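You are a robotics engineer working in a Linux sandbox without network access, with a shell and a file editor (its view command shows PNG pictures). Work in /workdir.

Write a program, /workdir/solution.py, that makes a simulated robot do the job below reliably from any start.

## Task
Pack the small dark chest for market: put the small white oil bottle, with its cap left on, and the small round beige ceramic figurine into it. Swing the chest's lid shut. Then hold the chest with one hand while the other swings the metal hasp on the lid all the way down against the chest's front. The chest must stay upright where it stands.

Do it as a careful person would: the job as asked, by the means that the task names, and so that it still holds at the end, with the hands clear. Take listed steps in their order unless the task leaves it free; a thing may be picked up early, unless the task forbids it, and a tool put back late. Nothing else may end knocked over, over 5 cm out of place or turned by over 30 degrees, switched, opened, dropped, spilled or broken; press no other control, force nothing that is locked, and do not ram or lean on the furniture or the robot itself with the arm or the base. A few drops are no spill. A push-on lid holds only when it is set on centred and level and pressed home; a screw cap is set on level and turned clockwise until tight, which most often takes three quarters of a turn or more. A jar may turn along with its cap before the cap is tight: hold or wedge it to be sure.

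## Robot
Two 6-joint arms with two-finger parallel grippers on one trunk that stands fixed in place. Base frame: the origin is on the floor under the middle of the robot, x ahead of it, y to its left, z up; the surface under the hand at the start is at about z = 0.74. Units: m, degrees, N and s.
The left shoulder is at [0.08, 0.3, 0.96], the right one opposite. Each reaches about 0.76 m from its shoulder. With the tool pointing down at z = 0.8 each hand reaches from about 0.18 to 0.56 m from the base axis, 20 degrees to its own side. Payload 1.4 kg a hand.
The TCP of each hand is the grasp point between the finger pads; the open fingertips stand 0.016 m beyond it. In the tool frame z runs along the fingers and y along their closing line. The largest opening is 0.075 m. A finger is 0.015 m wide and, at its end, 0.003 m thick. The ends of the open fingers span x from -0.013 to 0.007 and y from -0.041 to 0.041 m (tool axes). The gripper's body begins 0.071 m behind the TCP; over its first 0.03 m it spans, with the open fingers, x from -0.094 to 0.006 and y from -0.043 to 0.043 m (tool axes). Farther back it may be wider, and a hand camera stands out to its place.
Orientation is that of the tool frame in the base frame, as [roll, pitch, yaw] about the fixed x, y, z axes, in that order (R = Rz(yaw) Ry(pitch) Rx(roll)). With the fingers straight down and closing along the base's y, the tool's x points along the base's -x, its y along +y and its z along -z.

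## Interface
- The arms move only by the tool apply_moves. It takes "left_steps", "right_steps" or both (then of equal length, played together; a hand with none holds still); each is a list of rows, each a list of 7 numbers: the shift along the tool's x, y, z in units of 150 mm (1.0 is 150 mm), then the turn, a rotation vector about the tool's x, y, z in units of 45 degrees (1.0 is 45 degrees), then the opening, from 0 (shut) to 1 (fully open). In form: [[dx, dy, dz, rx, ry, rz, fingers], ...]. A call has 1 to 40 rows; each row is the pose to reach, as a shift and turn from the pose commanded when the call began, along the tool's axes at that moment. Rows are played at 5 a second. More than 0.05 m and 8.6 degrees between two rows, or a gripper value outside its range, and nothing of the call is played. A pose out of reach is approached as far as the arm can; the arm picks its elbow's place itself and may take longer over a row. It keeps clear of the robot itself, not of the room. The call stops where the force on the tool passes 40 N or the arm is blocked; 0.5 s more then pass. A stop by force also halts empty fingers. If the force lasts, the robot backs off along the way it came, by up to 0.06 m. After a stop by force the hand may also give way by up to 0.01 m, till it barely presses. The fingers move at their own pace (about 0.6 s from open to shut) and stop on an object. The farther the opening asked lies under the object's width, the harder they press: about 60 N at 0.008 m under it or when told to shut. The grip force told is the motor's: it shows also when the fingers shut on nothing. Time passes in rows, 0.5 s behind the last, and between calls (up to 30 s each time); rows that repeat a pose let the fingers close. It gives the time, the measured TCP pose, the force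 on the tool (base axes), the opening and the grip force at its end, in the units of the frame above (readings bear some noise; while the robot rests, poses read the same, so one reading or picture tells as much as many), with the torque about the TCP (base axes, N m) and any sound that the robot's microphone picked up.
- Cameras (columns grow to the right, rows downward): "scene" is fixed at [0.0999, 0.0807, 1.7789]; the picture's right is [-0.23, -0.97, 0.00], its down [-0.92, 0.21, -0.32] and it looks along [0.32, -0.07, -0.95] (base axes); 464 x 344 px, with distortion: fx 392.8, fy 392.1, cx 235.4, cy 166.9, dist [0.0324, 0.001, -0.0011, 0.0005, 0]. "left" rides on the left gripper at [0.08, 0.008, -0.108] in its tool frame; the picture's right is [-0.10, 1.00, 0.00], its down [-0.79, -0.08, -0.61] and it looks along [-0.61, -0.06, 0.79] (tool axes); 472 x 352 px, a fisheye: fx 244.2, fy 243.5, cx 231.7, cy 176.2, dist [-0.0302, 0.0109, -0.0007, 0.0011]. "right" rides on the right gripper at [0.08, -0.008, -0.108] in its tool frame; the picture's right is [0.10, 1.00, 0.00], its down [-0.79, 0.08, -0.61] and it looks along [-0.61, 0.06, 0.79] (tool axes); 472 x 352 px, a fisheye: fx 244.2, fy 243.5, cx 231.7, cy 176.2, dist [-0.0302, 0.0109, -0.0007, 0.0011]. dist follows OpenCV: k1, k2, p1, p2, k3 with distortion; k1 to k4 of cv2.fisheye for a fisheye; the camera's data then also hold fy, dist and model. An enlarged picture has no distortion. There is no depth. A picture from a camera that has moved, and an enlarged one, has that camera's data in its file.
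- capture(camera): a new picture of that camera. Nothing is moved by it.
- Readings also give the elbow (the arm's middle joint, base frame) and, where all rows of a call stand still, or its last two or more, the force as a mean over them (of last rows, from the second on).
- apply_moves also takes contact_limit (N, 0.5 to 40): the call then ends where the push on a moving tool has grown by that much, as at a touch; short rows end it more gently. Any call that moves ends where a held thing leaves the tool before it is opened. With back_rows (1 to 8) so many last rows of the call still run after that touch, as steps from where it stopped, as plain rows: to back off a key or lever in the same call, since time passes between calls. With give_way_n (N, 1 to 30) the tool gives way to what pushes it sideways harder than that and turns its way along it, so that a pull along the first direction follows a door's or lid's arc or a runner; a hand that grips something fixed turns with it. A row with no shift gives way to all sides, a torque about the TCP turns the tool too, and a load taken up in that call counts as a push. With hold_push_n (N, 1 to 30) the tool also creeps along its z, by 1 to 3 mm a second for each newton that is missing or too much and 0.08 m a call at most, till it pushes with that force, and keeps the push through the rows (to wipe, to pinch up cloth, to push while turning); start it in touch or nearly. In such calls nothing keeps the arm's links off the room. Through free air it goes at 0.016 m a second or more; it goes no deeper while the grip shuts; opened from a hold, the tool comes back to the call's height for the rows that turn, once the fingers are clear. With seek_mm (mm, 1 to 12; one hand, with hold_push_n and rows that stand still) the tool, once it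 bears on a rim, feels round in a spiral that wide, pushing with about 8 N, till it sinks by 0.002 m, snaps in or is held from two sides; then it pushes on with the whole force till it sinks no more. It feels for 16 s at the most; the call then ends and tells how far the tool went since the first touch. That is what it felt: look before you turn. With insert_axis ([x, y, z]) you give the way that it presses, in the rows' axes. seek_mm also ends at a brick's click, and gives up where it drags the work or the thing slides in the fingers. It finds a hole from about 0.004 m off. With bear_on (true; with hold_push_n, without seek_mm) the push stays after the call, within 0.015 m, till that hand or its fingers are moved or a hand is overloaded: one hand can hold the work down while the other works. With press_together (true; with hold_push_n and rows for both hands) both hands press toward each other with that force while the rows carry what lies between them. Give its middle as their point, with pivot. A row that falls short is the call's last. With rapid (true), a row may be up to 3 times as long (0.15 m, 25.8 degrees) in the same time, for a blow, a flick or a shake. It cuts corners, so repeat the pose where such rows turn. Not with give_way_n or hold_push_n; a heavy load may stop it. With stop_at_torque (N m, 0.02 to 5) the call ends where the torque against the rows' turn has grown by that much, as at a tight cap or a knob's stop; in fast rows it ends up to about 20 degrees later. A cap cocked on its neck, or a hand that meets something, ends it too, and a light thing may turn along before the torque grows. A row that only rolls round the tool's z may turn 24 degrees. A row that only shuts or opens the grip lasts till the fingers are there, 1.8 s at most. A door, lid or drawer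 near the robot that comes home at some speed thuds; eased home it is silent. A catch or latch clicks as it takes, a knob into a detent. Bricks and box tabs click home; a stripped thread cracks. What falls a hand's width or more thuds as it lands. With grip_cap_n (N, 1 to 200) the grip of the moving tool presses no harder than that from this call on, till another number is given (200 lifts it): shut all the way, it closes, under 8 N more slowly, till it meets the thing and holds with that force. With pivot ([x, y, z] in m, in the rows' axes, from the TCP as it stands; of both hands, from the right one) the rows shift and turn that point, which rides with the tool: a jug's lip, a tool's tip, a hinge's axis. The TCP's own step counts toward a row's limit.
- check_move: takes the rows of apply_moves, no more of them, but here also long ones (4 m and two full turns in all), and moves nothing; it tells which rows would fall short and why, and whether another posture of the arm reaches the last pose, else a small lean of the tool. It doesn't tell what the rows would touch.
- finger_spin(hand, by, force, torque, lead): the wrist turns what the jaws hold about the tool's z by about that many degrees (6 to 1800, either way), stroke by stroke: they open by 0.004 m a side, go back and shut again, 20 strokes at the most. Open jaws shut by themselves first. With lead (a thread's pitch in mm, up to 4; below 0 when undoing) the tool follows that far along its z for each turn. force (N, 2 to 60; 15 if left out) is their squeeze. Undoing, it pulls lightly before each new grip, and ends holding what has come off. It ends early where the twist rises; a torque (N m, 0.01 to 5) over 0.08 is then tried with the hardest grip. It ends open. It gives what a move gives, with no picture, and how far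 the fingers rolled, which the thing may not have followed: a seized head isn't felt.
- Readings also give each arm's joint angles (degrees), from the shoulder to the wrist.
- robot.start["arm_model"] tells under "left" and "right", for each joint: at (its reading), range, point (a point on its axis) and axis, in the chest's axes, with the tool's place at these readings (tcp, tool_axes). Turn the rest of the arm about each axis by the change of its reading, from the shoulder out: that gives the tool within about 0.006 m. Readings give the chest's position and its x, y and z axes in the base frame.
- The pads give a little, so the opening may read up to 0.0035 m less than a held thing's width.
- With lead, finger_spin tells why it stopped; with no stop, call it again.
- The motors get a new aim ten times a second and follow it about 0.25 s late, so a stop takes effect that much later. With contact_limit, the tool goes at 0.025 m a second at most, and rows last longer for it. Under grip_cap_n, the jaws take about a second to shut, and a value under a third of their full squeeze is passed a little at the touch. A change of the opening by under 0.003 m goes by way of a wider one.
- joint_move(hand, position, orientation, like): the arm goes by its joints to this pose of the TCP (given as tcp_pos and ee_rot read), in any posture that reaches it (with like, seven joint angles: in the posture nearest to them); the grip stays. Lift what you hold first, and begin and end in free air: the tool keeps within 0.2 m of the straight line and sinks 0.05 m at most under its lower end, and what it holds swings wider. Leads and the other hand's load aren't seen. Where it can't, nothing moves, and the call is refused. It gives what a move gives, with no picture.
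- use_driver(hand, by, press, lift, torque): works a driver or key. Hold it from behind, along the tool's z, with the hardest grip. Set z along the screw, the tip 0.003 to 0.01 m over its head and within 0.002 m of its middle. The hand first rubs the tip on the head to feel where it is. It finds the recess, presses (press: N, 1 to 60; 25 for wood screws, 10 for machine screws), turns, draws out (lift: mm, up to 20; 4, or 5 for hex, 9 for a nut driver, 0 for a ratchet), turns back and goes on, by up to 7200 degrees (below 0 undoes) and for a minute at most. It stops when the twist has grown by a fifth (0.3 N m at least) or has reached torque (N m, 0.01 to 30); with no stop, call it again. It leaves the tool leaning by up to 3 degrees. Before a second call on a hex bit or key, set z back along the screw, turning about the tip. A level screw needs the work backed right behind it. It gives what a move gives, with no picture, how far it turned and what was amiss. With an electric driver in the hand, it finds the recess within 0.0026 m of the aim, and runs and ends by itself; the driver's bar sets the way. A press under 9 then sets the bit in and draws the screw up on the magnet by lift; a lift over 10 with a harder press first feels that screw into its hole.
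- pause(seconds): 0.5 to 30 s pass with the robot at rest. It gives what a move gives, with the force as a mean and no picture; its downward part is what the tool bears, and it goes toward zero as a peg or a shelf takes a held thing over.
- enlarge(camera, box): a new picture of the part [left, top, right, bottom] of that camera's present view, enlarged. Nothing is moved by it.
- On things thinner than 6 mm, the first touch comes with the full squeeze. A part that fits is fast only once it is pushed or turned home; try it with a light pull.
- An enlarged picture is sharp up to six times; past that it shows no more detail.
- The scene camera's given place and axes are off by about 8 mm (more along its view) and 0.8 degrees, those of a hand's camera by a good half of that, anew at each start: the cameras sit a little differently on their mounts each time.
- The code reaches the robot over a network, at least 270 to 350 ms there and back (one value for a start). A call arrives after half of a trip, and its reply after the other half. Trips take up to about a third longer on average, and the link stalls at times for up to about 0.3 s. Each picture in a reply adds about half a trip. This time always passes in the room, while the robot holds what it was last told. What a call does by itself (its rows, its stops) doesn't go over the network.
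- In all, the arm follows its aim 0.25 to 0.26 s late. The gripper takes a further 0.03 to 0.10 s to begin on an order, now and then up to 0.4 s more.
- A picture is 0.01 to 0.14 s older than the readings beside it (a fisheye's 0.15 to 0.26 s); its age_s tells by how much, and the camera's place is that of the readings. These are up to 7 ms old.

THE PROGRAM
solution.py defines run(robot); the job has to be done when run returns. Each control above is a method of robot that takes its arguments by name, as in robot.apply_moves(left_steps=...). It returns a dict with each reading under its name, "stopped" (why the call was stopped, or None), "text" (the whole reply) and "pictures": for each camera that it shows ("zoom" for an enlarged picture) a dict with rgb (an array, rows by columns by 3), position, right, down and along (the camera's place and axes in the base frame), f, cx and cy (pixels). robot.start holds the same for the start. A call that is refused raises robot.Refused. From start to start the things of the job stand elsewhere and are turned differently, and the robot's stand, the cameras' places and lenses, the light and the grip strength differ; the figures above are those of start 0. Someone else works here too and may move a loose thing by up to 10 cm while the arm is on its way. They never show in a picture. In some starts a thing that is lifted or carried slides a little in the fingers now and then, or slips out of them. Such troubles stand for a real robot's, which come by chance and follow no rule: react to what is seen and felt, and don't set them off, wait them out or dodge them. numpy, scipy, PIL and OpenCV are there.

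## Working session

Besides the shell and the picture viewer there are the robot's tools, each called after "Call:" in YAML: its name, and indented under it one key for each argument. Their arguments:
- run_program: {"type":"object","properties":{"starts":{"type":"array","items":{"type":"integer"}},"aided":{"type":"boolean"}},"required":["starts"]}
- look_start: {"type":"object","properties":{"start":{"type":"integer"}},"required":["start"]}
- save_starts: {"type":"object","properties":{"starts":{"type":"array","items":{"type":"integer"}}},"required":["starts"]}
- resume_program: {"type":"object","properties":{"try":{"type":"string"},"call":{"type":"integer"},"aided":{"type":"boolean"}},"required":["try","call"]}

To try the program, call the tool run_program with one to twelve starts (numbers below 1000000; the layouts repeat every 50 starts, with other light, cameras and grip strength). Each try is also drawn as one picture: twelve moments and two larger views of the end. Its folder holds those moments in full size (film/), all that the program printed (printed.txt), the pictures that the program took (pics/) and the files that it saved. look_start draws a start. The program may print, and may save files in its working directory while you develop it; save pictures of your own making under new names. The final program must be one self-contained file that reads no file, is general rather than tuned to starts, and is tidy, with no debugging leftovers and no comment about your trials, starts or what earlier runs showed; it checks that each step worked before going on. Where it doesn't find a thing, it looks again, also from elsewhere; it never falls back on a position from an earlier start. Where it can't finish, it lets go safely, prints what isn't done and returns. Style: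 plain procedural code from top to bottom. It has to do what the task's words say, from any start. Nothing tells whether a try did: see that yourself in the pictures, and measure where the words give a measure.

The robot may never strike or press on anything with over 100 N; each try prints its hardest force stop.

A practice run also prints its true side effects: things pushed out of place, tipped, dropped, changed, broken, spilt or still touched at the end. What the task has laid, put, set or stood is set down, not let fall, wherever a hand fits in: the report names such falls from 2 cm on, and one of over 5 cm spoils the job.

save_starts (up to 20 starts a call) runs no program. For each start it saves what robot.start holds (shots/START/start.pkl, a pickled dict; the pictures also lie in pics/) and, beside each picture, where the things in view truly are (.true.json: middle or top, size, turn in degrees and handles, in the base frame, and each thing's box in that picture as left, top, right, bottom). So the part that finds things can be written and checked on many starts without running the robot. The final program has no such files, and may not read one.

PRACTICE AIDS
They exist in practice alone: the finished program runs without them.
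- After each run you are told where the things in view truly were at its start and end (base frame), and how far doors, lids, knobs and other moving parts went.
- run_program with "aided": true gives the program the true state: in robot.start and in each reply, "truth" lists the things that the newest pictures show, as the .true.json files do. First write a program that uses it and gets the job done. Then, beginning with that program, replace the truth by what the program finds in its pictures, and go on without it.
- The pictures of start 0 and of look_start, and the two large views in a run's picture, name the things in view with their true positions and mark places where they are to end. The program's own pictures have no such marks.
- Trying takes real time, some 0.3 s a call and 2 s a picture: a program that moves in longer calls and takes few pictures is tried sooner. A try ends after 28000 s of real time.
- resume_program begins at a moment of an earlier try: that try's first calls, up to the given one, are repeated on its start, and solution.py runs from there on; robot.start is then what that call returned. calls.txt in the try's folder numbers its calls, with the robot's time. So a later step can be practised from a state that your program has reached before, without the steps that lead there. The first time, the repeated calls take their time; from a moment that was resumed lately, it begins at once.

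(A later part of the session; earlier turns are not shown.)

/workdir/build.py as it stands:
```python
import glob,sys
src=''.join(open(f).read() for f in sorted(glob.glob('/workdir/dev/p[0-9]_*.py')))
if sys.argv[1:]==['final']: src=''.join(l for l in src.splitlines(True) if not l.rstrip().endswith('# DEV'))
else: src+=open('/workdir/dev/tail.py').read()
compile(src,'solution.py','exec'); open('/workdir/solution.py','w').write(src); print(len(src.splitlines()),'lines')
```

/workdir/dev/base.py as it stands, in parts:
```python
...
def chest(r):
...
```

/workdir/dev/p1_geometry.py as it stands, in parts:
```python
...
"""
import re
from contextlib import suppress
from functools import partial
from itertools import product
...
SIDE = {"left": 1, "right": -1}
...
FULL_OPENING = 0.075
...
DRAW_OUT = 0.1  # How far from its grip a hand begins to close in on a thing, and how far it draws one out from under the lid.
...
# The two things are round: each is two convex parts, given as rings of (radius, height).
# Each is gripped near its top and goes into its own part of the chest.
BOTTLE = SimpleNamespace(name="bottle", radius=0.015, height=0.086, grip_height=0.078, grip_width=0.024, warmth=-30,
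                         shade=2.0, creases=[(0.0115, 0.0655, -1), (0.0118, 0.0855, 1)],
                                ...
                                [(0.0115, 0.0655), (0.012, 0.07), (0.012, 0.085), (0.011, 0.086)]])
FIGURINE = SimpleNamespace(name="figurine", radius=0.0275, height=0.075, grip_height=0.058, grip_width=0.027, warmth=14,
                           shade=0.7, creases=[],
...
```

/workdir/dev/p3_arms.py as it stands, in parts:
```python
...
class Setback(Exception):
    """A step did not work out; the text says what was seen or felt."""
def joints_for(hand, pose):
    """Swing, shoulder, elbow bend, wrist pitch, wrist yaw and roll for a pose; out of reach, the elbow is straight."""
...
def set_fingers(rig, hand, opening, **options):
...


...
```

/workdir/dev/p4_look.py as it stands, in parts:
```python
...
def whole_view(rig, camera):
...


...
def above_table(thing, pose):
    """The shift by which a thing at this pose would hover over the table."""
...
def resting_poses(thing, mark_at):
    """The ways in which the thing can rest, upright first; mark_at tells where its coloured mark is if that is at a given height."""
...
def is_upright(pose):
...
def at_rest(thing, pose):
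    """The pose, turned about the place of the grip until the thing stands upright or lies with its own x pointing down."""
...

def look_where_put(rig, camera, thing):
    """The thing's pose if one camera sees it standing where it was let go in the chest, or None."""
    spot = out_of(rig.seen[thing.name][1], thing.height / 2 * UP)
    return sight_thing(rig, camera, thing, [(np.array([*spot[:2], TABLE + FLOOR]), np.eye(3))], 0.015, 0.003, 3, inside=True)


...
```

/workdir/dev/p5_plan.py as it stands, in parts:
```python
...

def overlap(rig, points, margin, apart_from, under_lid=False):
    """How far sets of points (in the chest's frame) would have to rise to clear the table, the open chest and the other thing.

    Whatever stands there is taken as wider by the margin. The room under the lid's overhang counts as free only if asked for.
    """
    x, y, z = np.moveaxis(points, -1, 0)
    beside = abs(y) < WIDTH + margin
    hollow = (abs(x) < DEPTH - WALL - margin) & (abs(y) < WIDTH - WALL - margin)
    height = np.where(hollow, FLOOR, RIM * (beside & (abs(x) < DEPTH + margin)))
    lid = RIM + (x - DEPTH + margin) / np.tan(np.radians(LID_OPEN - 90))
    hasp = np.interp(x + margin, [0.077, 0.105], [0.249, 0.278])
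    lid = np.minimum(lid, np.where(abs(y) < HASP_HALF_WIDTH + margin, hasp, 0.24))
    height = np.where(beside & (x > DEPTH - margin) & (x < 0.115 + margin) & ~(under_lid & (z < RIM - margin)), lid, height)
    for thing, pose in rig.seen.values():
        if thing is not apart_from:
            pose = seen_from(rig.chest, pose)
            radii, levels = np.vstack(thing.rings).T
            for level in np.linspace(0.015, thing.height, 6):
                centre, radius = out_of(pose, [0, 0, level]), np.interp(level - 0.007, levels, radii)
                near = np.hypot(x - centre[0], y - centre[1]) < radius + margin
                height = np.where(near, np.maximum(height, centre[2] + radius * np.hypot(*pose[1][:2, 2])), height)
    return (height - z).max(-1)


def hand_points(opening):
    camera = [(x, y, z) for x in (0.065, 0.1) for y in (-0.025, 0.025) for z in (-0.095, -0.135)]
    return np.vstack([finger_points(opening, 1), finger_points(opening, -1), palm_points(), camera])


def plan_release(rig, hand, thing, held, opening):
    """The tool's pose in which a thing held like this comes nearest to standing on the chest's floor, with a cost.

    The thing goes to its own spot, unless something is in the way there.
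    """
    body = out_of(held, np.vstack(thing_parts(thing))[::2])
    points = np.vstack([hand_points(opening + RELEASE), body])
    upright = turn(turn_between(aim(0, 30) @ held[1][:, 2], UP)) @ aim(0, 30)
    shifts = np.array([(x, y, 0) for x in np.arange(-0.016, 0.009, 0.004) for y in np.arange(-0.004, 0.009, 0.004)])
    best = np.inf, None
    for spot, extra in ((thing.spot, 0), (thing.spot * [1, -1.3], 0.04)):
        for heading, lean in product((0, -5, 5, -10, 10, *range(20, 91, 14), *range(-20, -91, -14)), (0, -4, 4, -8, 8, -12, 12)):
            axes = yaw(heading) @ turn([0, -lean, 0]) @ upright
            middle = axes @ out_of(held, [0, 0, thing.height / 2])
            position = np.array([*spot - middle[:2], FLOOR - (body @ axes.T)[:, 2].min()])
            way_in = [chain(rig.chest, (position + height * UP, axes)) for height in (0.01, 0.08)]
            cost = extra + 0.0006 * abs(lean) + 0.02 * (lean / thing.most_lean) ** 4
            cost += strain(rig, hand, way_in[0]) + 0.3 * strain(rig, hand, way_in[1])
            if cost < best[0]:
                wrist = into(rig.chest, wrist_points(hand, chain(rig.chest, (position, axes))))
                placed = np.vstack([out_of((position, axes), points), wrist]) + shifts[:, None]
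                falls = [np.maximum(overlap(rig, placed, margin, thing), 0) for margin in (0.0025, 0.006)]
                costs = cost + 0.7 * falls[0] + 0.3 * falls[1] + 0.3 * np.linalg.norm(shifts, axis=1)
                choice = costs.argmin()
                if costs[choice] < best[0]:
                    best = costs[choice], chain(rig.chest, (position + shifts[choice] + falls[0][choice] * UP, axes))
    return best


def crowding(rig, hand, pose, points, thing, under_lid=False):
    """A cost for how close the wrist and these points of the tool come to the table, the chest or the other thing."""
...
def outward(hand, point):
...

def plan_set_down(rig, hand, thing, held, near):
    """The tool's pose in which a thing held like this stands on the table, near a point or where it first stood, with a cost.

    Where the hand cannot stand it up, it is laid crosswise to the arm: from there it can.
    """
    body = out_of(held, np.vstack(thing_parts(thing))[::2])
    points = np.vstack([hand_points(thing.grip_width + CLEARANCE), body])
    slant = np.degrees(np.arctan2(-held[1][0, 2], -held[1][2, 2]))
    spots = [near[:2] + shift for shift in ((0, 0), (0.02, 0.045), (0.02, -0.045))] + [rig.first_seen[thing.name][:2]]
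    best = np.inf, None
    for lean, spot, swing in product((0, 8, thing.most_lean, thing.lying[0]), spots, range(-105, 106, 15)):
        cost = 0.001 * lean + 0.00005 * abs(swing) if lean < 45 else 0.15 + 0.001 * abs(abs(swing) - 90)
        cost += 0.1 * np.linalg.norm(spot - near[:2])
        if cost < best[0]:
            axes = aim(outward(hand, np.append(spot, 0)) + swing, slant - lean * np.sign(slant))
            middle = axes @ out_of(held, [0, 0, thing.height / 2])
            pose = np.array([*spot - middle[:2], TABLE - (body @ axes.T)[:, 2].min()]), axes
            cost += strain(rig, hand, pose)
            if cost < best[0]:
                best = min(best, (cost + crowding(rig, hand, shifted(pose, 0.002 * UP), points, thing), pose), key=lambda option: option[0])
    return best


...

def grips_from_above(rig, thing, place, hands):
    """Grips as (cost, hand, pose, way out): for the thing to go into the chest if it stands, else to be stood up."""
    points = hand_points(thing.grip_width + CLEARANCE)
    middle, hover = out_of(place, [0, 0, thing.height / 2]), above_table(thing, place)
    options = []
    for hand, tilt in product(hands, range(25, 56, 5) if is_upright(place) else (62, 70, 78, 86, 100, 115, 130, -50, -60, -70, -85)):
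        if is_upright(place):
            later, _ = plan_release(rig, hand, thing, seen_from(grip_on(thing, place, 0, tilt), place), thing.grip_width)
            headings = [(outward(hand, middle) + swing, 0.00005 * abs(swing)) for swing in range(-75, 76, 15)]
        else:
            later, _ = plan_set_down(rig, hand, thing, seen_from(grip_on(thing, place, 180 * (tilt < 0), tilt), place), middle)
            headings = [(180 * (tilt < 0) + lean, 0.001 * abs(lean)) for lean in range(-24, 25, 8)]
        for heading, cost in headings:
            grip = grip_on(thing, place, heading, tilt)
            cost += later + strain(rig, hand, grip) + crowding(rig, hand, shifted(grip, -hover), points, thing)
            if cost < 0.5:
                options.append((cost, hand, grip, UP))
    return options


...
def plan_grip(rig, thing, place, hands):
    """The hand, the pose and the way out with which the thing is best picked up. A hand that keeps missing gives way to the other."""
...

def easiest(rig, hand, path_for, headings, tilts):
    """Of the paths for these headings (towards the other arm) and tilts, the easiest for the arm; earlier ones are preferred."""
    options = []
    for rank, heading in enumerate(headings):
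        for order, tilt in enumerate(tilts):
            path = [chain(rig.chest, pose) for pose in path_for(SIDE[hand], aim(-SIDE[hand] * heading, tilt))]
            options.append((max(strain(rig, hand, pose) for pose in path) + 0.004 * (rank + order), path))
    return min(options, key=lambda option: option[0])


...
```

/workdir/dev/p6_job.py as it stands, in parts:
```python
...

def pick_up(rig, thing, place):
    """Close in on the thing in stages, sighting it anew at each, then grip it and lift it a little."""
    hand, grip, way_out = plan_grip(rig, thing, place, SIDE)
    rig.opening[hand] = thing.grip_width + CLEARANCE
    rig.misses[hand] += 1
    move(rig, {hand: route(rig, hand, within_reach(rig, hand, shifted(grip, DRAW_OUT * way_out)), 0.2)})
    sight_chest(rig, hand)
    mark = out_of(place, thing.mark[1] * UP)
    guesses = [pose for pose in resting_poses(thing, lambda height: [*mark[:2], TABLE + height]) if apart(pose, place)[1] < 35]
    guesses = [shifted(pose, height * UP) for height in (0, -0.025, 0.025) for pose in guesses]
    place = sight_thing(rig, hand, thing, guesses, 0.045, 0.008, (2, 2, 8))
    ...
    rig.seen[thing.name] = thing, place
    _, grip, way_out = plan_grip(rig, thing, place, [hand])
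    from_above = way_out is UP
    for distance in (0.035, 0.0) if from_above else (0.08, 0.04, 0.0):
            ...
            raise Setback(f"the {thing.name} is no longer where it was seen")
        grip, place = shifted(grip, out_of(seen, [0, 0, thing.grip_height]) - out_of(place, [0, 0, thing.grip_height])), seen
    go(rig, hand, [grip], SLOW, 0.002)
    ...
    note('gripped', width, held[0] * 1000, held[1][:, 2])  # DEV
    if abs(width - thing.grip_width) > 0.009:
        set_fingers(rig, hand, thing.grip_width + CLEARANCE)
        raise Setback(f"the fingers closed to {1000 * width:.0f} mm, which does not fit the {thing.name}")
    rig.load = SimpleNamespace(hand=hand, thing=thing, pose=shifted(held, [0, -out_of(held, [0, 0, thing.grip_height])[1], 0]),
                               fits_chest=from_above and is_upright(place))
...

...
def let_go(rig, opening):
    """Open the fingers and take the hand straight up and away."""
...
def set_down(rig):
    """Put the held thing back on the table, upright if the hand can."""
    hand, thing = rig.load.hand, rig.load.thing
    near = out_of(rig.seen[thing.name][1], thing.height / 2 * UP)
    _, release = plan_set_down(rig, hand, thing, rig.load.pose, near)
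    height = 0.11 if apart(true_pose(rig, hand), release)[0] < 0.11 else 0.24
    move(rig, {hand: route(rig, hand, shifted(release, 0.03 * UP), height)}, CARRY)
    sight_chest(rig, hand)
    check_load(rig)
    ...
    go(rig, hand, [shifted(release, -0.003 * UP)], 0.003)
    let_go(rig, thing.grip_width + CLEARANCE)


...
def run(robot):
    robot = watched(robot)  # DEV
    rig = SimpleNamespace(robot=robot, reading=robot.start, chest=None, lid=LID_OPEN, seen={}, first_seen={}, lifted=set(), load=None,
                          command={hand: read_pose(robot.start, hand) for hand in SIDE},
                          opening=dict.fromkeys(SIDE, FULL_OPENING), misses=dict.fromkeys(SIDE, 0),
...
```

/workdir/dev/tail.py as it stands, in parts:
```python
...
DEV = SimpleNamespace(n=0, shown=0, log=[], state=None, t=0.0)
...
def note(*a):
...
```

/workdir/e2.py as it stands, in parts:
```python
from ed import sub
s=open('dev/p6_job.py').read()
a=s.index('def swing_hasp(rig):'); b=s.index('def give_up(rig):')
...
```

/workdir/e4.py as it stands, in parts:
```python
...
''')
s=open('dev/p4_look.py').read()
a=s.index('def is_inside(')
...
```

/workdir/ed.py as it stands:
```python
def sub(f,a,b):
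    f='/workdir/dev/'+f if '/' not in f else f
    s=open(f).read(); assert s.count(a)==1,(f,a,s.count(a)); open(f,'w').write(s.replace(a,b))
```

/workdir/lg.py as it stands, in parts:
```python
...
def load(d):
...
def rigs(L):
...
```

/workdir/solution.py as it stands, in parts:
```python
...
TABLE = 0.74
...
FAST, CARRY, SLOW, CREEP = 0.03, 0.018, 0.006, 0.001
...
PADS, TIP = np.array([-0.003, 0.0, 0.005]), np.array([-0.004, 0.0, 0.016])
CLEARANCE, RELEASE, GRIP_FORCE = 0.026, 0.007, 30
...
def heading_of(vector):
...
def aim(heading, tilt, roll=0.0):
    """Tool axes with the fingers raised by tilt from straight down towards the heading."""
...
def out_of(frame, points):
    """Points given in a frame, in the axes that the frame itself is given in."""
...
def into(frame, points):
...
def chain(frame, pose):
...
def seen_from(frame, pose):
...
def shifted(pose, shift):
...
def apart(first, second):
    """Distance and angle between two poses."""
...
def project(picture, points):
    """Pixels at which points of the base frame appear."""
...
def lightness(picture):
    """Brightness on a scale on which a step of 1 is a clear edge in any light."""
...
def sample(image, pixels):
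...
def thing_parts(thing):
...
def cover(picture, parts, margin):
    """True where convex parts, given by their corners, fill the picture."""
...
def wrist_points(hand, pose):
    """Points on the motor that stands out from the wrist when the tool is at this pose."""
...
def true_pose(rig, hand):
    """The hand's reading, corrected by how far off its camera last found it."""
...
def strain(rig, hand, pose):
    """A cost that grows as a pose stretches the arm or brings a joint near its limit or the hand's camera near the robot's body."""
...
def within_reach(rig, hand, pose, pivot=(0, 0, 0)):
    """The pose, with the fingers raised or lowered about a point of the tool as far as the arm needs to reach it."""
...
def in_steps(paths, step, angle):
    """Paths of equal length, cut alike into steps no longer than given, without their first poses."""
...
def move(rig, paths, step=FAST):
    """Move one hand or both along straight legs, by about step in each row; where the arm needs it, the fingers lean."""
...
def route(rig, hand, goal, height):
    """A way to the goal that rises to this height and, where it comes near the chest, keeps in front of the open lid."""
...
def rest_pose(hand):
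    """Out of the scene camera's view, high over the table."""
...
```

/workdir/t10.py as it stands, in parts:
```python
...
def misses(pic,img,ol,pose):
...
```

View /tmp/a.png

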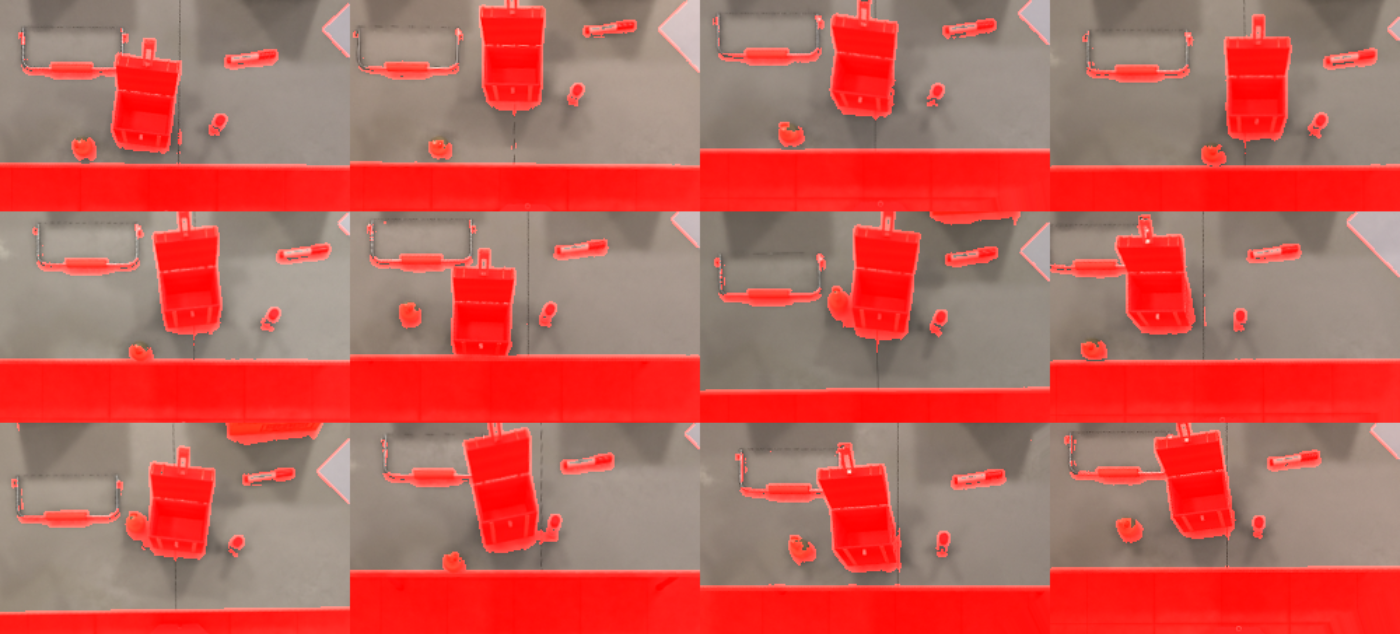

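```bash
cd /workdir && cp -r dev dev_058 && cp solution.py old_sol.py && cat > e1.py <<'E'
from ed import sub
sub('dev/p5_plan.py','''def overlap(rig, points, margin, apart_from, under_lid=False):
    """How far sets of points (in the chest's frame) would have to rise to clear the table, the open chest and the other thing.

    Whatever stands there is taken as wider by the margin. The room under the lid's overhang counts as free only if asked for.
    """''','''def overlap(rig, points, margin, apart_from, under_lid=False, inside=False):
    """How far sets of points (in the chest's frame) would have to rise to clear the table, the open chest and the other thing.

    Whatever stands there is taken as wider by the margin. The room under the lid and inside the chest counts as free only if asked for.
    """''')
sub('dev/p5_plan.py','hollow = (abs(x)','hollow = inside & (abs(x)')
sub('dev/p5_plan.py','overlap(rig, placed, margin, thing), 0)','overlap(rig, placed, margin, thing, inside=True), 0)')
sub('dev/p5_plan.py','''    camera = [(x, y, z) for x in (0.065, 0.1) for y in (-0.025, 0.025) for z in (-0.095, -0.135)]
''','''    camera = list(product((0.065, 0.0825, 0.1), (-0.025, -0.008, 0.008, 0.025), (-0.095, -0.115, -0.135)))
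''')
s=open('dev/p5_plan.py').read()
a=s.index('def plan_set_down'); b=s.index('def grips_from_above')
new='''def clutter(rig, points):
    """A cost for how near the low ones of these points come to the table's edge or to whatever else lies on it."""
    feet = points[points[:, 2] < TABLE + 0.03] * [1, 1, 0] + TABLE * UP
    return np.exp(-sample(rig.survey["room"], project(rig.survey, feet[None])).min() / 0.008) if len(feet) else 0.0


def grip_on(thing, place, heading, tilt):
    """The tool's pose for a grip, given in the thing's frame; on a lying thing it is raised for the fingertips to clear the table."""
    axes = place[1] @ aim(heading, tilt)
    grip = out_of(place, [0, 0, thing.grip_height]) - axes @ PADS, axes
    lowest = (out_of(grip, hand_points(thing.grip_width + CLEARANCE)) - above_table(thing, place))[:, 2].min()
    return shifted(grip, np.clip(TABLE + 0.003 - lowest, 0, 0.008) * UP)


def regrip_cost(rig, hand, thing, place):
    """A cost for how hard it is to take a lying thing in a grip with which it can be stood up."""
    grips = [grip_on(thing, place, 180 * (tilt < 0), tilt) for tilt in (70, -70)]
    points = hand_points(thing.grip_width + CLEARANCE)
    return min(0.2, *(strain(rig, hand, grip) + 2 * crowding(rig, hand, grip, points, thing) for grip in grips))


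def plan_set_down(rig, hand, thing, held, near):
    """The tool's pose in which a thing held like this stands on bare table, near a point or where it first stood, with a cost.

    Where the hand cannot stand it up, it is laid down so that the next grip can.
    """
    body, points = out_of(held, np.vstack(thing_parts(thing))[::2]), hand_points(thing.grip_width + CLEARANCE)
    slant = np.degrees(np.arctan2(-held[1][0, 2], -held[1][2, 2]))
    spots = [near[:2] + shift for shift in product((0, 0.04, -0.04), (0, 0.05, -0.05, 0.1, -0.1))] + [rig.first_seen[thing.name][:2]]
    best = np.inf, None
    for lean, spot, swing in product((0, 8, thing.most_lean, thing.lying[0]), spots, range(-105, 106, 15)):
        cost = (0.001 * lean + 0.00005 * abs(swing) if lean < 45 else 0.15) + 0.1 * np.linalg.norm(spot - near[:2])
        if cost < best[0]:
            axes = aim(outward(hand, np.append(spot, 0)) + swing, slant - lean * np.sign(slant))
            middle = axes @ out_of(held, [0, 0, thing.height / 2])
            pose = np.array([*spot - middle[:2], TABLE - (body @ axes.T)[:, 2].min()]), axes
            cost += 0.3 * clutter(rig, out_of(pose, body)) + 0.05 * clutter(rig, out_of(pose, points)) + strain(rig, hand, pose)
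        if cost < best[0]:
            cost += crowding(rig, hand, shifted(pose, 0.002 * UP), np.vstack([points, body]), thing)
        if cost < best[0] and lean > 45:
            cost += regrip_cost(rig, hand, thing, at_rest(thing, chain(pose, held)))
        if cost < best[0]:
            best = cost, pose
    return best


'''
open('dev/p5_plan.py','w').write(s[:a]+new+s[b:])
sub('dev/p4_look.py','''def look_where_put(''','''def survey_table(rig):
    """Map how far each place in the scene camera's view is from the table's edge and from all that is on it but the two things."""
    picture = whole_view(rig, "scene")
    image = cv2.GaussianBlur(lightness(picture), (0, 0), 1.0)
    bare = (cv2.morphologyEx(image, cv2.MORPH_GRADIENT, np.ones((3, 3))) < 0.55) & (image > 6.8)
    bare |= cover(picture, [out_of(pose, np.vstack(thing_parts(thing))) for thing, pose in rig.seen.values()], 0.6)
    pixel = np.linalg.norm(rig.chest[0] - picture["position"]) / picture["f"]
    rig.survey = dict(picture, room=pixel * cv2.distanceTransform(bare.astype(np.uint8), cv2.DIST_L2, 5))


def look_where_put(''')
sub('dev/p6_job.py','''                return
            pick_up(''','''                return
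            survey_table(rig)
            pick_up(''')
sub('dev/p6_job.py','''    height = 0.11 if apart(true_pose(rig, hand), release)[0] < 0.11 else 0.24
    move(rig, {hand: route(rig, hand, shifted(release, 0.03 * UP), height)}, CARRY)
''','''    loaded = np.vstack([hand_points(thing.grip_width), out_of(rig.load.pose, np.vstack(thing_parts(thing)))])
    ways = [route(rig, hand, shifted(release, 0.03 * UP), height) for height in (0.11, 0.24)]
    move(rig, {hand: min(ways, key=lambda way: max(crowding(rig, hand, pose, loaded, thing) for pose in way))}, CARRY)
''')
sub('dev/p6_job.py','''lifted=set(), load=None,
                          command=''','''lifted=set(), load=None,
                          survey=None, command=''')
E
python3 e1.py && python3 build.py && cat > t71.py <<'E'
import sys,glob,pickle,time,importlib,numpy as np
from multiprocessing import Pool
import solution as N
from lg import load,rigs
S=importlib.import_module(sys.argv[1])
from types import SimpleNamespace
UP=N.UP
def hit(rig,hand,start,way,pts,thing):
    poses=N.in_steps({hand:[start]+way},0.02,8)[hand]
    return max(N.overlap(rig,N.into(rig.chest,np.vstack([N.out_of(N.shifted(p,0.004*UP),pts),N.wrist_points(hand,p)])),0.0,thing) for p in poses)>0
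def one(a):
    d,seed=a; rng=np.random.default_rng(seed)
    L=load(d)
    n,r,rig=[(n,r,rig) for n,name,k,r,rig in rigs(L) if name=='capture' and k['camera']=='scene' and len(rig.seen)==2][0]
    rig.robot=SimpleNamespace(capture=lambda camera:r)
    rig.seen={k:({'bottle':S.BOTTLE,'figurine':S.FIGURINE}[k],v[1]) for k,v in rig.seen.items()}
    N.survey_table(rig)
    thing=S.FIGURINE if seed%3 else S.BOTTLE
    if thing is S.FIGURINE: rig.seen.pop('bottle')
    for _ in range(200):
        p=rig.seen[thing.name][1][0]+np.append(rng.normal(0,0.045,2),0)
        poses=N.resting_poses(thing,lambda h:np.array([*p[:2],N.TABLE+h]))
        place=poses[rng.integers(1,len(poses))]
        body=N.out_of(place,np.vstack(N.thing_parts(thing)))
        if N.clutter(rig,body)<0.9 and N.overlap(rig,N.into(rig.chest,body+0.001*UP),0.003,thing)<=0: break
    out=[];t=time.process_time();p0=np.round(N.into(rig.chest,place[0])[:2]*1000),round(N.heading_of(place[1][:,2]))
    for i in range(5):
        rig.seen[thing.name]=thing,place
        try: hand,grip,way=S.plan_grip(rig,thing,place,N.SIDE)
        except S.Setback: out.append('NOGRIP'); break
        pts=N.hand_points(thing.grip_width+N.CLEARANCE)
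        if hit(rig,hand,N.rest_pose(hand),S.route(rig,hand,S.within_reach(rig,hand,N.shifted(grip,0.1*way)),0.2),pts,thing): out.append('HITapproach')
        if way is S.UP and hit(rig,hand,grip,[grip],pts,thing): out.append('HITgrip')
        if N.is_upright(place) and way is S.UP: out.append('ok'); break
        held=N.seen_from(grip,place)
        _,rel=S.plan_set_down(rig,hand,thing,held,N.out_of(place,thing.height/2*UP))
        up=N.shifted(grip,0.03*UP)
        def at(P): rig.reading=dict(rig.reading,**{hand+'_tcp_pos':P[0],hand+'_ee_rot':N.Rotation.from_matrix(P[1]).as_euler('xyz',degrees=True)})
        at(up); loaded=np.vstack([N.hand_points(thing.grip_width),N.out_of(held,np.vstack(N.thing_parts(thing)))])
        if S is N:
            w=min([S.route(rig,hand,N.shifted(rel,0.03*UP),h) for h in (0.11,0.24)],key=lambda w:max(S.crowding(rig,hand,q,loaded,thing) for q in w))
        else: w=S.route(rig,hand,N.shifted(rel,0.03*UP),0.11 if N.apart(up,rel)[0]<0.11 else 0.24)
        if hit(rig,hand,up,w+[rel],loaded,thing): out.append('HITcarry')
        at(N.shifted(rel,0.1*UP))
        if hit(rig,hand,N.shifted(rel,0.1*UP),S.route(rig,hand,N.rest_pose(hand),0.22),pts,thing): out.append('HITleave')
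        at(N.rest_pose(hand))
        place=N.at_rest(thing,N.chain(rel,held)); place=N.shifted(place,-N.above_table(thing,place))
        if N.clutter(rig,N.out_of(place,np.vstack(N.thing_parts(thing))))>0.9: out.append('CLUTTER')
        out.append('stand' if N.is_upright(place) else 'lay')
    return d[5:],seed,thing.name,p0,' '.join(out),time.process_time()-t
if __name__=='__main__':
    ds=sorted(glob.glob('runs/05[5-7]*'))
    R=Pool().map(one,[(ds[i%35],i) for i in range(int(sys.argv[2]))],1)
    from collections import Counter
    for k,v in Counter(r[4] for r in R).most_common(): print(v,k)
    print('time',np.mean([r[5] for r in R]),max(r[5] for r in R))
    pickle.dump(R,open('/tmp/t71_%s.pkl'%sys.argv[1],'wb'))
E
nproc; export OMP_NUM_THREADS=1 OPENBLAS_NUM_THREADS=1; time python3 t71.py old_sol 105
```

```text
1525 lines
2multiprocessing.pool.RemoteTraceback: 
"""
Traceback (most recent call last):
  File "/workdir/t71.py", line 13, in one
    L=load(d)
  File "/workdir/lg.py", line 4, in load
    with open(d+'/log.pkl','rb') as f:
         ~~~~^^^^^^^^^^^^^^^^^^^
FileNotFoundError: [Errno 2] No such file or directory: 'runs/055_start414/log.pkl'
"""

The above exception was the direct cause of the following exception:

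Traceback (most recent call last):
  File "/workdir/t71.py", line 53, in <module>
    R=Pool().map(one,[(ds[i%35],i) for i in range(int(sys.argv[2]))],1)
FileNotFoundError: [Errno 2] No such file or directory: 'runs/055_start414/log.pkl'

real	2m52.057s
user	5m35.556s
sys	0m1.741s
```

```bash
cd /workdir && sed -i "s|ds=sorted(glob.glob('runs/05\[5-7\]\*'))|ds=[f[:-8] for f in sorted(glob.glob('runs/05[5-7]*/log.pkl'))]|; s|ds\[i%35\]|ds[(i//3*7+i%3)%len(ds)]|" t71.py; ls runs/05[5-7]*/log.pkl | wc -l; export OMP_NUM_THREADS=1 OPENBLAS_NUM_THREADS=1; time python3 t71.py old_sol 72;  time python3 t71.py solution 72
```

```text
35
48 stand ok
6 CLUTTER stand ok
5 lay stand ok
4 NOGRIP
2 CLUTTER lay HITgrip CLUTTER stand ok
2 CLUTTER lay HITgrip HITcarry CLUTTER stand ok
2 CLUTTER lay HITgrip HITcarry stand ok
2 CLUTTER lay CLUTTER stand ok
1 lay lay lay lay lay
time 3.4705995172361117 6.068037102999995
54 stand ok
14 lay stand ok
4 NOGRIP
time 8.606698981083333 13.922890512000002
real	2m11.830s
user	4m13.412s
sys	0m1.025s

real	5m24.367s
user	10m23.352s
sys	0m1.362s
```

```bash
cd /workdir && python3 -c "
import pickle
for r in pickle.load(open('/tmp/t71_solution.pkl','rb')):
    if r[4]!='stand ok': print(r[:5])
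"
```

```text
('055_start411', 2, 'figurine', (array([ 57., 206.]), -80), 'lay stand ok')
('055_start424', 5, 'figurine', (array([ -7., 329.]), 0), 'lay stand ok')
('057_start505', 11, 'figurine', (array([-39., 135.]), 20), 'lay stand ok')
('057_start517', 12, 'bottle', (array([ -46., -132.]), 20), 'NOGRIP')
('056_start452', 22, 'figurine', (array([-20., 155.]), -60), 'NOGRIP')
('057_start517', 27, 'bottle', (array([ -76., -168.]), 40), 'NOGRIP')
('056_start483', 40, 'figurine', (array([-154.,  196.]), -60), 'lay stand ok')
('057_start505', 41, 'figurine', (array([-44., 192.]), -60), 'lay stand ok')
('055_start409', 46, 'figurine', (array([-122.,  264.]), 20), 'lay stand ok')
('055_start411', 47, 'figurine', (array([ 10., 230.]), -60), 'lay stand ok')
('056_start452', 52, 'figurine', (array([ -2., 216.]), -40), 'lay stand ok')
('057_start505', 56, 'figurine', (array([-51., 146.]), -40), 'NOGRIP')
('057_start527', 58, 'figurine', (array([-37., 217.]), -40), 'lay stand ok')
('057_start528', 59, 'figurine', (array([-11., 246.]), -20), 'lay stand ok')
('055_start409', 61, 'figurine', (array([-120.,  157.]), -60), 'lay stand ok')
('055_start421', 63, 'bottle', (array([ -70., -236.]), 60), 'lay stand ok')
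('056_start452', 67, 'figurine', (array([ 10., 206.]), -40), 'lay stand ok')
('057_start505', 71, 'figurine', (array([-13., 136.]), 20), 'lay stand ok')
```

```bash
cd /workdir && ls -d runs/*/ | wc -l; grep -l "Done\.\|Not done" runs/*/printed.txt | wc -l; grep -H "left the tool\|slipped\|injected" runs/*/printed.txt | cut -c1-140; echo; grep -H "Not done" runs/*/printed.txt | cut -c1-150; cat runs/0[45]*/printed.txt | sed 's/[0-9]\+/N/g' | sort | uniq -c | sort -rn | head -20 | cut -c1-170
```

```text
187
159
runs/016_start2/printed.txt:packing the figurine: a move ended early: stopped in row 8 (left hand): the held thing left the tool; the comman
runs/016_start2/printed.txt:packing the figurine: the figurine has slipped out of the fingers
runs/022_start36/printed.txt:packing the figurine: a move ended early: stopped in row 9 (left hand): the held thing left the tool; the comma
runs/022_start36/printed.txt:packing the figurine: a move ended early: stopped in row 11 (left hand): the held thing left the tool; the comm
runs/022_start36/printed.txt:packing the figurine: a move ended early: stopped in row 8 (left hand): the held thing left the tool; the comma
runs/036_start39/printed.txt:packing the figurine: a move ended early: stopped in row 10 (left hand): the held thing left the tool; the comm
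runs/041_start57/printed.txt:packing the bottle: injected slip
runs/041_start57/printed.txt:packing the figurine: injected slip
runs/041_start58/printed.txt:packing the bottle: injected slip
runs/041_start58/printed.txt:packing the figurine: injected slip
runs/041_start60/printed.txt:packing the bottle: injected slip
runs/041_start60/printed.txt:packing the figurine: injected slip
runs/041_start62/printed.txt:packing the bottle: injected slip
runs/041_start62/printed.txt:packing the figurine: injected slip
runs/041_start65/printed.txt:packing the bottle: injected slip
runs/041_start65/printed.txt:packing the figurine: injected slip
runs/041_start70/printed.txt:packing the bottle: injected slip
runs/041_start70/printed.txt:packing the figurine: injected slip
runs/041_start75/printed.txt:packing the bottle: injected slip
runs/041_start75/printed.txt:packing the figurine: injected slip
runs/041_start81/printed.txt:packing the bottle: injected slip
runs/041_start81/printed.txt:packing the figurine: injected slip
runs/042_start112/printed.txt:packing the figurine: a move ended early: stopped in row 8 (right hand): the held thing left the tool; the com
runs/042_start112/printed.txt:packing the figurine: a move ended early: stopped in row 6 (right hand): the held thing left the tool; the com
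runs/042_start139/printed.txt:packing the figurine: a move ended early: stopped in row 7 (left hand): the held thing left the tool; the comm
runs/049_start125/printed.txt:packing the figurine: a move ended early: stopped in row 6 (left hand): the held thing left the tool; the comm
runs/058_start45/printed.txt:packing the figurine: a move ended early: stopped in row 11 (left hand): the held thing left the tool; the comm

runs/011_start0/printed.txt:Not done: packing the bottle, packing the figurine, shutting the lid, swinging the hasp down
runs/012_start0/printed.txt:Not done: swinging the hasp down
runs/015_start1/printed.txt:Not done: packing the bottle, packing the figurine, shutting the lid, swinging the hasp down
runs/015_start2/printed.txt:Not done: shutting the lid, swinging the hasp down
runs/016_start2/printed.txt:Not done: packing the figurine, shutting the lid, swinging the hasp down
runs/016_start6/printed.txt:Not done: packing the bottle, packing the figurine, shutting the lid, swinging the hasp down
runs/017_start10/printed.txt:Not done: packing the bottle, packing the figurine, shutting the lid, swinging the hasp down
runs/017_start2/printed.txt:Not done: swinging the hasp down
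runs/017_start8/printed.txt:Not done: packing the bottle, packing the figurine, shutting the lid, swinging the hasp down
runs/017_start9/printed.txt:Not done: shutting the lid, swinging the hasp down
runs/021_start14/printed.txt:Not done: shutting the lid, swinging the hasp down
runs/021_start8/printed.txt:Not done: shutting the lid, swinging the hasp down
runs/029_start28/printed.txt:Not done: packing the figurine, shutting the lid, swinging the hasp down
runs/036_start39/printed.txt:Not done: packing the figurine, shutting the lid, swinging the hasp down
runs/041_start57/printed.txt:Not done: packing the figurine, shutting the lid, swinging the hasp down
runs/042_start125/printed.txt:Not done: finding the things, packing the bottle, packing the figurine, shutting the lid, swinging the hasp down
runs/052_start256/printed.txt:Not done: packing the figurine, shutting the lid, swinging the hasp down
     80 Done.
     17 packing the figurine: the figurine is no longer where it was seen
     10 finding the things: the chest is not to be seen
      9 packing the figurine: the figurine is not to be seen
      9 packing the figurine: no hand can get at the figurine
      8 packing the figurine: injected slip
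      8 packing the bottle: injected slip
      4 packing the figurine: the left hand does not get to where it is sent
      3 shutting the lid: the right camera does not see the chest where it should be
      3 packing the figurine: a move ended early: stopped in row N (left hand): the held thing left the tool; the commanded pose is now the measured one
      2 packing the figurine: a move ended early: the right hand does not reach that far
      2 packing the figurine: a move ended early: stopped in row N (right hand): the held thing left the tool; the commanded pose is now the measured one
      2 packing the bottle: the bottle is no longer where it was seen
      2 Not done: packing the figurine, shutting the lid, swinging the hasp down
      1 shutting the lid: the lid is still open
      1 packing the figurine: a move ended early: the left hand does not reach that far
      1 Not done: finding the things, packing the bottle, packing the figurine, shutting the lid, swinging the hasp down
```

```bash
cd /workdir && for r in 022_start36 036_start39 042_start112 042_start139 049_start125 059_start45; do echo == $r; sed -n '/===== packing the fig/,/===== shut/p' runs/$r/notes.txt | grep "gripped\|held\|STOP\|SOUND" | grep -v '!!!' | cut -c1-120; done; for f in runs/0[3-5]*/notes.txt; do sed -n '/===== packing the fig/,/===== shut/p' $f | grep -m1 gripped | awk '{printf "%.0f\n", $4*1000}'; done | sort -n | uniq -c | tr '\n' ';'
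```

```text
== 022_start36
94 t266 gripped 0.0255 [34.0 0.5 48.3] [-0.653 -0.002 -0.758]
96 t268 held [2.5 0.8 -0.3] [-0.647 -0.002 -0.762] 0.0255
97 t273 STOP stopped in row 9 (left hand): the held thing left the tool; the commanded pose is now the measured one
112 t311 gripped 0.0255 [51.9 1.8 14.3] [-0.998 0.006 -0.066]
114 t314 held [1.0 -2.0 -3.7] [-0.996 0.055 -0.069] 0.0255
117 t322 held [-0.5 -0.7 3.1] [-0.989 0.061 -0.131] 0.0255
146 t405 gripped 0.0252 [32.7 -0.9 51.4] [-0.607 0.002 -0.795]
148 t407 held [0.373 0.746 -0.060] [-0.601 0.003 -0.799] 0.0252
149 t412 STOP stopped in row 11 (left hand): the held thing left the tool; the commanded pose is now the measured one
168 t458 gripped 0.025 [-59.1 -1.8 12.2] [0.996 -0.017 -0.091]
170 t460 held [-5.6 -1.3 4.7] [0.993 0.017 -0.113] 0.025
171 t464 STOP stopped in row 8 (left hand): the held thing left the tool; the commanded pose is now the measured one
187 t526 gripped 0.0253 [33.7 2.0 47.8] [-0.650 -0.027 -0.759]
189 t528 held [3.2 -1.0 -0.2] [-0.678 0.001 -0.735] 0.0253
192 t538 held [1.167 0.670 -0.838] [-0.683 -0.006 -0.730] 0.0252
== 036_start39
71 t156 gripped 0.0255 [34.6 -0.1 49.4] [-0.650 0.009 -0.760]
73 t158 held [0.824 0.534 -0.478] [-0.645 0.001 -0.764] 0.0255
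74 t163 STOP stopped in row 10 (left hand): the held thing left the tool; the commanded pose is now the measured one
== 042_start112
61 t134 gripped 0.0251 [41.3 -0.4 43.4] [-0.760 0.012 -0.650]
63 t136 held [2.9 0.6 1.1] [-0.761 0.008 -0.649] 0.0251
64 t141 STOP stopped in row 8 (right hand): the held thing left the tool; the commanded pose is now the measured one
81 t189 gripped 0.0253 [40.2 -0.4 42.3] [-0.757 0.011 -0.653]
82 t192 STOP stopped in row 6 (right hand): the held thing left the tool; the commanded pose is now the measured one
99 t242 gripped 0.0254 [36.6 0.2 45.0] [-0.715 0.003 -0.700]
101 t244 held [0.984 0.762 0.356] [-0.704 0.001 -0.710] 0.0253
108 t257 held [1.8 -0.2 -2.1] [-0.733 0.001 -0.680] 0.0253
== 042_start139
56 t123 gripped 0.0254 [35.2 0.2 47.8] [-0.663 -0.000 -0.749]
58 t125 held [2.4 -0.4 -0.7] [-0.656 0.003 -0.754] 0.0252
59 t128 STOP stopped in row 7 (left hand): the held thing left the tool; the commanded pose is now the measured one
76 t163 gripped 0.0251 [38.8 -0.1 -33.4] [-0.752 -0.002 0.660]
78 t165 held [7.8 -0.9 1.3] [-0.782 0.007 0.624] 0.0251
81 t172 held [0.253 -0.005 0.424] [-0.799 0.019 0.601] 0.0251
102 t222 gripped 0.0251 [53.6 -4.0 14.8] [-0.996 0.022 -0.084]
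104 t224 held [0.7 -5.9 -2.6] [-0.991 0.128 -0.041] 0.0251
107 t233 held [-2.7 -2.4 7.1] [-0.977 0.154 -0.146] 0.025
130 t289 gripped 0.0252 [34.9 0.3 49.1] [-0.662 0.005 -0.749]
132 t291 held [0.147 0.212 0.918] [-0.642 0.002 -0.767] 0.0252
140 t305 held [2.4 -3.9 0.8] [-0.622 0.062 -0.781] 0.025
== 049_start125
110 t244 gripped 0.0254 [35.0 0.2 48.9] [-0.650 0.011 -0.760]
111 t247 STOP stopped in row 6 (left hand): the held thing left the tool; the commanded pose is now the measured one
126 t291 gripped 0.0254 [35.6 0.3 48.9] [-0.648 -0.005 -0.762]
128 t293 held [-0.341 -0.249 -0.411] [-0.647 0.003 -0.763] 0.0254
134 t304 held [1.022 0.118 -1.729] [-0.654 0.001 -0.757] 0.0254
== 059_start45
56 t102 gripped 0.0253 [32.6 0.7 48.8] [-0.622 -0.010 -0.783]
58 t104 held [4.3 -0.8 -2.8] [-0.600 0.008 -0.800] 0.0253
64 t116 held [1.032 0.295 -1.489] [-0.632 0.002 -0.775] 0.0253
     62 25;     28 26;
```

```bash
cd /workdir && grep -n "\.radius" dev/p*.py; cat > e2.py <<'E'
from ed import sub
import re
sub('dev/p1_geometry.py','import re\nfrom contextlib','import re\nfrom collections import namedtuple\nfrom contextlib')
sub('dev/p1_geometry.py','''# Each is gripped near its top and goes into its own part of the chest.
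BOTTLE = SimpleNamespace(name="bottle", radius=0.015, height=0.086, grip_height=0.078, grip_width=0.024, warmth=-30,''','''# Each is gripped round its top or, failing that, round its belly, and goes into its own part of the chest.
Girth = namedtuple("Girth", "height width")
BOTTLE = SimpleNamespace(name="bottle", height=0.086, top=Girth(0.078, 0.024), belly=Girth(0.025, 0.03), warmth=-30,''')
sub('dev/p1_geometry.py','radius=0.0275, height=0.075, grip_height=0.058, grip_width=0.027,','height=0.075, top=Girth(0.058, 0.027), belly=Girth(0.017, 0.055),')
s=open('dev/p5_plan.py').read()
a=s.index('def grip_on'); b=s.index('def easiest')
new='''def grip_on(thing, girth, place, heading, tilt):
    """The tool's pose for a grip, given in the thing's frame; on a lying thing it is raised for the fingertips to clear the table."""
    axes = place[1] @ aim(heading, tilt)
    grip = out_of(place, girth.height * UP) - axes @ PADS, axes
    lowest = (out_of(grip, hand_points(opening_for(girth))) - above_table(thing, place))[:, 2].min()
    return shifted(grip, np.clip(TABLE + 0.003 - lowest, 0, 0.008) * UP)


def regrip_cost(rig, hand, thing, place):
    """A cost for how hard it is to take a lying thing in a grip with which it can be stood up."""
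    grips = [grip_on(thing, thing.top, place, 180 * (tilt < 0), tilt) for tilt in (70, -70)]
    points = hand_points(opening_for(thing.top))
    return min(0.2, *(strain(rig, hand, grip) + 2 * crowding(rig, hand, grip, points, thing) for grip in grips))


def plan_set_down(rig, hand, thing, girth, held, near):
    """The tool's pose in which a thing held like this stands on bare table, near a point or where it first stood, with a cost.

    Where the hand cannot stand it up, it is laid down so that the next grip can.
    """
    body, points = out_of(held, np.vstack(thing_parts(thing))[::2]), hand_points(opening_for(girth))
    slant = np.degrees(np.arctan2(-held[1][0, 2], -held[1][2, 2]))
    spots = [near[:2] + shift for shift in product((0, 0.04, -0.04), (0, 0.05, -0.05, 0.1, -0.1))] + [rig.first_seen[thing.name][:2]]
    best = np.inf, None
    for lean, spot, swing in product((0, 8, thing.most_lean, thing.lying[0]), spots, range(-105, 106, 15)):
        cost = (0.001 * lean + 0.00005 * abs(swing) if lean < 45 else 0.15) + 0.1 * np.linalg.norm(spot - near[:2])
        if cost < best[0]:
            axes = aim(outward(hand, np.append(spot, 0)) + swing, slant - lean * np.sign(slant))
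            middle = axes @ out_of(held, [0, 0, thing.height / 2])
            pose = np.array([*spot - middle[:2], TABLE - (body @ axes.T)[:, 2].min()]), axes
            cost += 0.3 * clutter(rig, out_of(pose, body)) + 0.05 * clutter(rig, out_of(pose, points)) + strain(rig, hand, pose)
            if cost < best[0]:
                cost += crowding(rig, hand, shifted(pose, 0.002 * UP), np.vstack([points, body]), thing)
            if cost < best[0] and lean > 45:
                cost += regrip_cost(rig, hand, thing, at_rest(thing, chain(pose, held)))
            if cost < best[0]:
                best = cost, pose
    return best


def grips_from_above(rig, thing, place, hands):
    """Grips as (cost, hand, girth, pose, way out) with which a standing thing can go into the chest."""
    points, hover = hand_points(opening_for(thing.top)), above_table(thing, place)
    options = []
    for hand, tilt in product(hands, range(25, 56, 5)):
        later, _ = plan_release(rig, hand, thing, seen_from(grip_on(thing, thing.top, place, 0, tilt), place), thing.top.width)
        for swing in range(-75, 76, 15):
            grip = grip_on(thing, thing.top, place, outward(hand, place[0]) + swing, tilt)
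            cost = 0.00005 * abs(swing) + later + strain(rig, hand, grip) + crowding(rig, hand, shifted(grip, -hover), points, thing)
            if cost < 0.5:
                options.append((cost, hand, thing.top, grip, UP))
    return options


def grips_from_side(rig, thing, place, hands):
    """Flat grips, to draw a standing thing out from beside or under the open lid."""
    points, body = hand_points(opening_for(thing.top)), out_of(place, np.vstack(thing_parts(thing))[::2])
    options = []
    for hand, tilt, swing in product(hands, (55, 60, 65, 70), range(-85, 86, 5)):
        grip = grip_on(thing, thing.top, place, outward(hand, place[0]) + swing, tilt)
        way_out, loaded = -grip[1][:, 2], np.vstack([points, into(grip, body)])
        cost = 0.001 * tilt + strain(rig, hand, grip) + strain(rig, hand, shifted(grip, DRAW_OUT * way_out))
        for back in (0.0, 0.015, 0.04, 0.07, DRAW_OUT):
            if cost < 0.5:
                cost += crowding(rig, hand, shifted(grip, back * way_out), loaded if back else points, thing, under_lid=back < DRAW_OUT)
        if cost < 0.5:
            options.append((cost, hand, thing.top, grip, way_out))
    return options


def grips_on_lying(rig, thing, place, hands, girth, tilts):
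    """Grips with which a lying thing can be stood up, or else laid down better."""
    points = hand_points(opening_for(girth))
    middle, hover = out_of(place, thing.height / 2 * UP), above_table(thing, place)
    options = []
    for hand, tilt in product(hands, tilts):
        grips = {lean: grip_on(thing, girth, place, 180 * (tilt < 0) + lean, tilt) for lean in range(-24, 25, 8)}
        cost, lean = min((0.001 * abs(lean) + strain(rig, hand, grip) + crowding(rig, hand, shifted(grip, -hover), points, thing), lean)
                         for lean, grip in grips.items())
        if cost < 0.5:
            cost += plan_set_down(rig, hand, thing, girth, seen_from(grips[0], place), middle)[0]
        if cost < 0.5:
            options.append((cost, hand, girth, grips[lean], UP))
    return options


def plan_grip(rig, thing, place, hands):
    """The hand, girth, pose and way out with which the thing is best picked up. A hand that keeps missing gives way to the other."""
    if is_upright(place):
        options = grips_from_above(rig, thing, place, hands) or grips_from_side(rig, thing, place, hands)
    else:
        options = (grips_on_lying(rig, thing, place, hands, thing.top, (62, 70, 78, 86, 100, 115, 130, -50, -60, -70, -85))
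                   or grips_on_lying(rig, thing, place, hands, thing.belly, (100, 115, 130, 140, 150)))
    if not options:
        raise Setback(f"no hand can get at the {thing.name}")
    cost, hand, girth, grip, _ = min(options, key=lambda option: option[0] + 0.005 * rig.misses[option[1]] ** 3)  # DEV
    note('plan grip', thing.name, hand, girth, cost, joints_for(hand, grip), heading_of(grip[1][:, 2]), np.degrees(np.arccos(-grip[1][2, 2])))  # DEV
    return min(options, key=lambda option: option[0] + 0.005 * rig.misses[option[1]] ** 3)[1:]


'''
open('dev/p5_plan.py','w').write(s[:a]+new+s[b:])
sub('dev/p5_plan.py','def hand_points(opening):','''def opening_for(girth):
    return min(girth.width + CLEARANCE, FULL_OPENING)


def hand_points(opening):''')
s=open('dev/p4_look.py').read(); open('dev/p4_look.py','w').write(s.replace('thing.grip_height','thing.top.height'))
f='dev/p6_job.py'
sub(f,'''    hand, grip, way_out = plan_grip(rig, thing, place, SIDE)
    rig.opening[hand] = thing.grip_width + CLEARANCE
''','''    hand, girth, grip, way_out = plan_grip(rig, thing, place, SIDE)
    rig.opening[hand] = opening_for(girth)
''')
sub(f,'''    _, grip, way_out = plan_grip(rig, thing, place, [hand])
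''','''    _, girth, grip, way_out = plan_grip(rig, thing, place, [hand])
    rig.opening[hand] = opening_for(girth)
''')
sub(f,'out_of(seen, [0, 0, thing.grip_height]) - out_of(place, [0, 0, thing.grip_height])','out_of(seen, girth.height * UP) - out_of(place, girth.height * UP)')
sub(f,'''    if abs(width - thing.grip_width) > 0.009:
        set_fingers(rig, hand, thing.grip_width + CLEARANCE)''','''    if abs(width - girth.width) > 0.009:
        set_fingers(rig, hand, opening_for(girth))''')
sub(f,'''thing=thing, pose=shifted(held, [0, -out_of(held, [0, 0, thing.grip_height])[1], 0]),''','''thing=thing, girth=girth, pose=shifted(held, [0, -out_of(held, girth.height * UP)[1], 0]),''')
sub(f,'''    hand, thing = rig.load.hand, rig.load.thing
    near =''','''    hand, thing, girth = rig.load.hand, rig.load.thing, rig.load.girth
    near =''')
s=open(f).read()
s=s.replace('plan_set_down(rig, hand, thing, rig.load.pose','plan_set_down(rig, hand, thing, girth, rig.load.pose').replace('hand_points(thing.grip_width)','hand_points(girth.width)').replace('let_go(rig, thing.grip_width + CLEARANCE)','let_go(rig, opening_for(girth))')
open(f,'w').write(s)
E
python3 e2.py && python3 build.py && grep -n "grip_width\|grip_height" dev/p*.py dev/tail.py
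sed -i 's/hand,grip,way=S.plan_grip/hand,girth,grip,way=S.plan_grip/; s/thing.grip_width+N.CLEARANCE/N.opening_for(girth)/; s/N.hand_points(thing.grip_width)/N.hand_points(girth.width)/; s/plan_set_down(rig,hand,thing,held/plan_set_down(rig,hand,thing,girth,held/; s/else .lay.)/else "lay" if girth is thing.top else "bellylay")/' t71.py
export OMP_NUM_THREADS=1 OPENBLAS_NUM_THREADS=1; time python3 t71.py solution 150; python3 -c "
import pickle
for r in pickle.load(open('/tmp/t71_solution.pkl','rb')):
    if r[4] not in('stand ok','lay stand ok'): print(r[:5])
"
```

```text
1544 lines
117 stand ok
22 lay stand ok
8 bellylay stand ok
1 lay lay lay lay lay
1 bellylay lay lay lay lay
1 NOGRIP
time 4.597379658826668 8.591473197
('057_start517', 12, 'bottle', (array([ -46., -132.]), 20), 'bellylay stand ok')
('056_start452', 22, 'figurine', (array([-20., 155.]), -60), 'bellylay stand ok')
('057_start517', 27, 'bottle', (array([ -76., -168.]), 40), 'bellylay stand ok')
('057_start505', 56, 'figurine', (array([-51., 146.]), -40), 'bellylay stand ok')
('056_start483', 85, 'figurine', (array([-55., 175.]), 0), 'bellylay stand ok')
('057_start505', 86, 'figurine', (array([ 21., 133.]), -20), 'lay lay lay lay lay')
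('057_start505', 116, 'figurine', (array([ 51., 171.]), -60), 'bellylay lay lay lay lay')
('057_start517', 117, 'bottle', (array([  -5., -174.]), 60), 'bellylay stand ok')
('056_start452', 127, 'figurine', (array([ 56., 120.]), -160), 'NOGRIP')
('055_start411', 137, 'figurine', (array([ 26., 192.]), -120), 'bellylay stand ok')
('055_start422', 139, 'figurine', (array([-83., 130.]), -40), 'bellylay stand ok')
real	5m55.223s
user	11m36.476s
sys	0m2.039s
```

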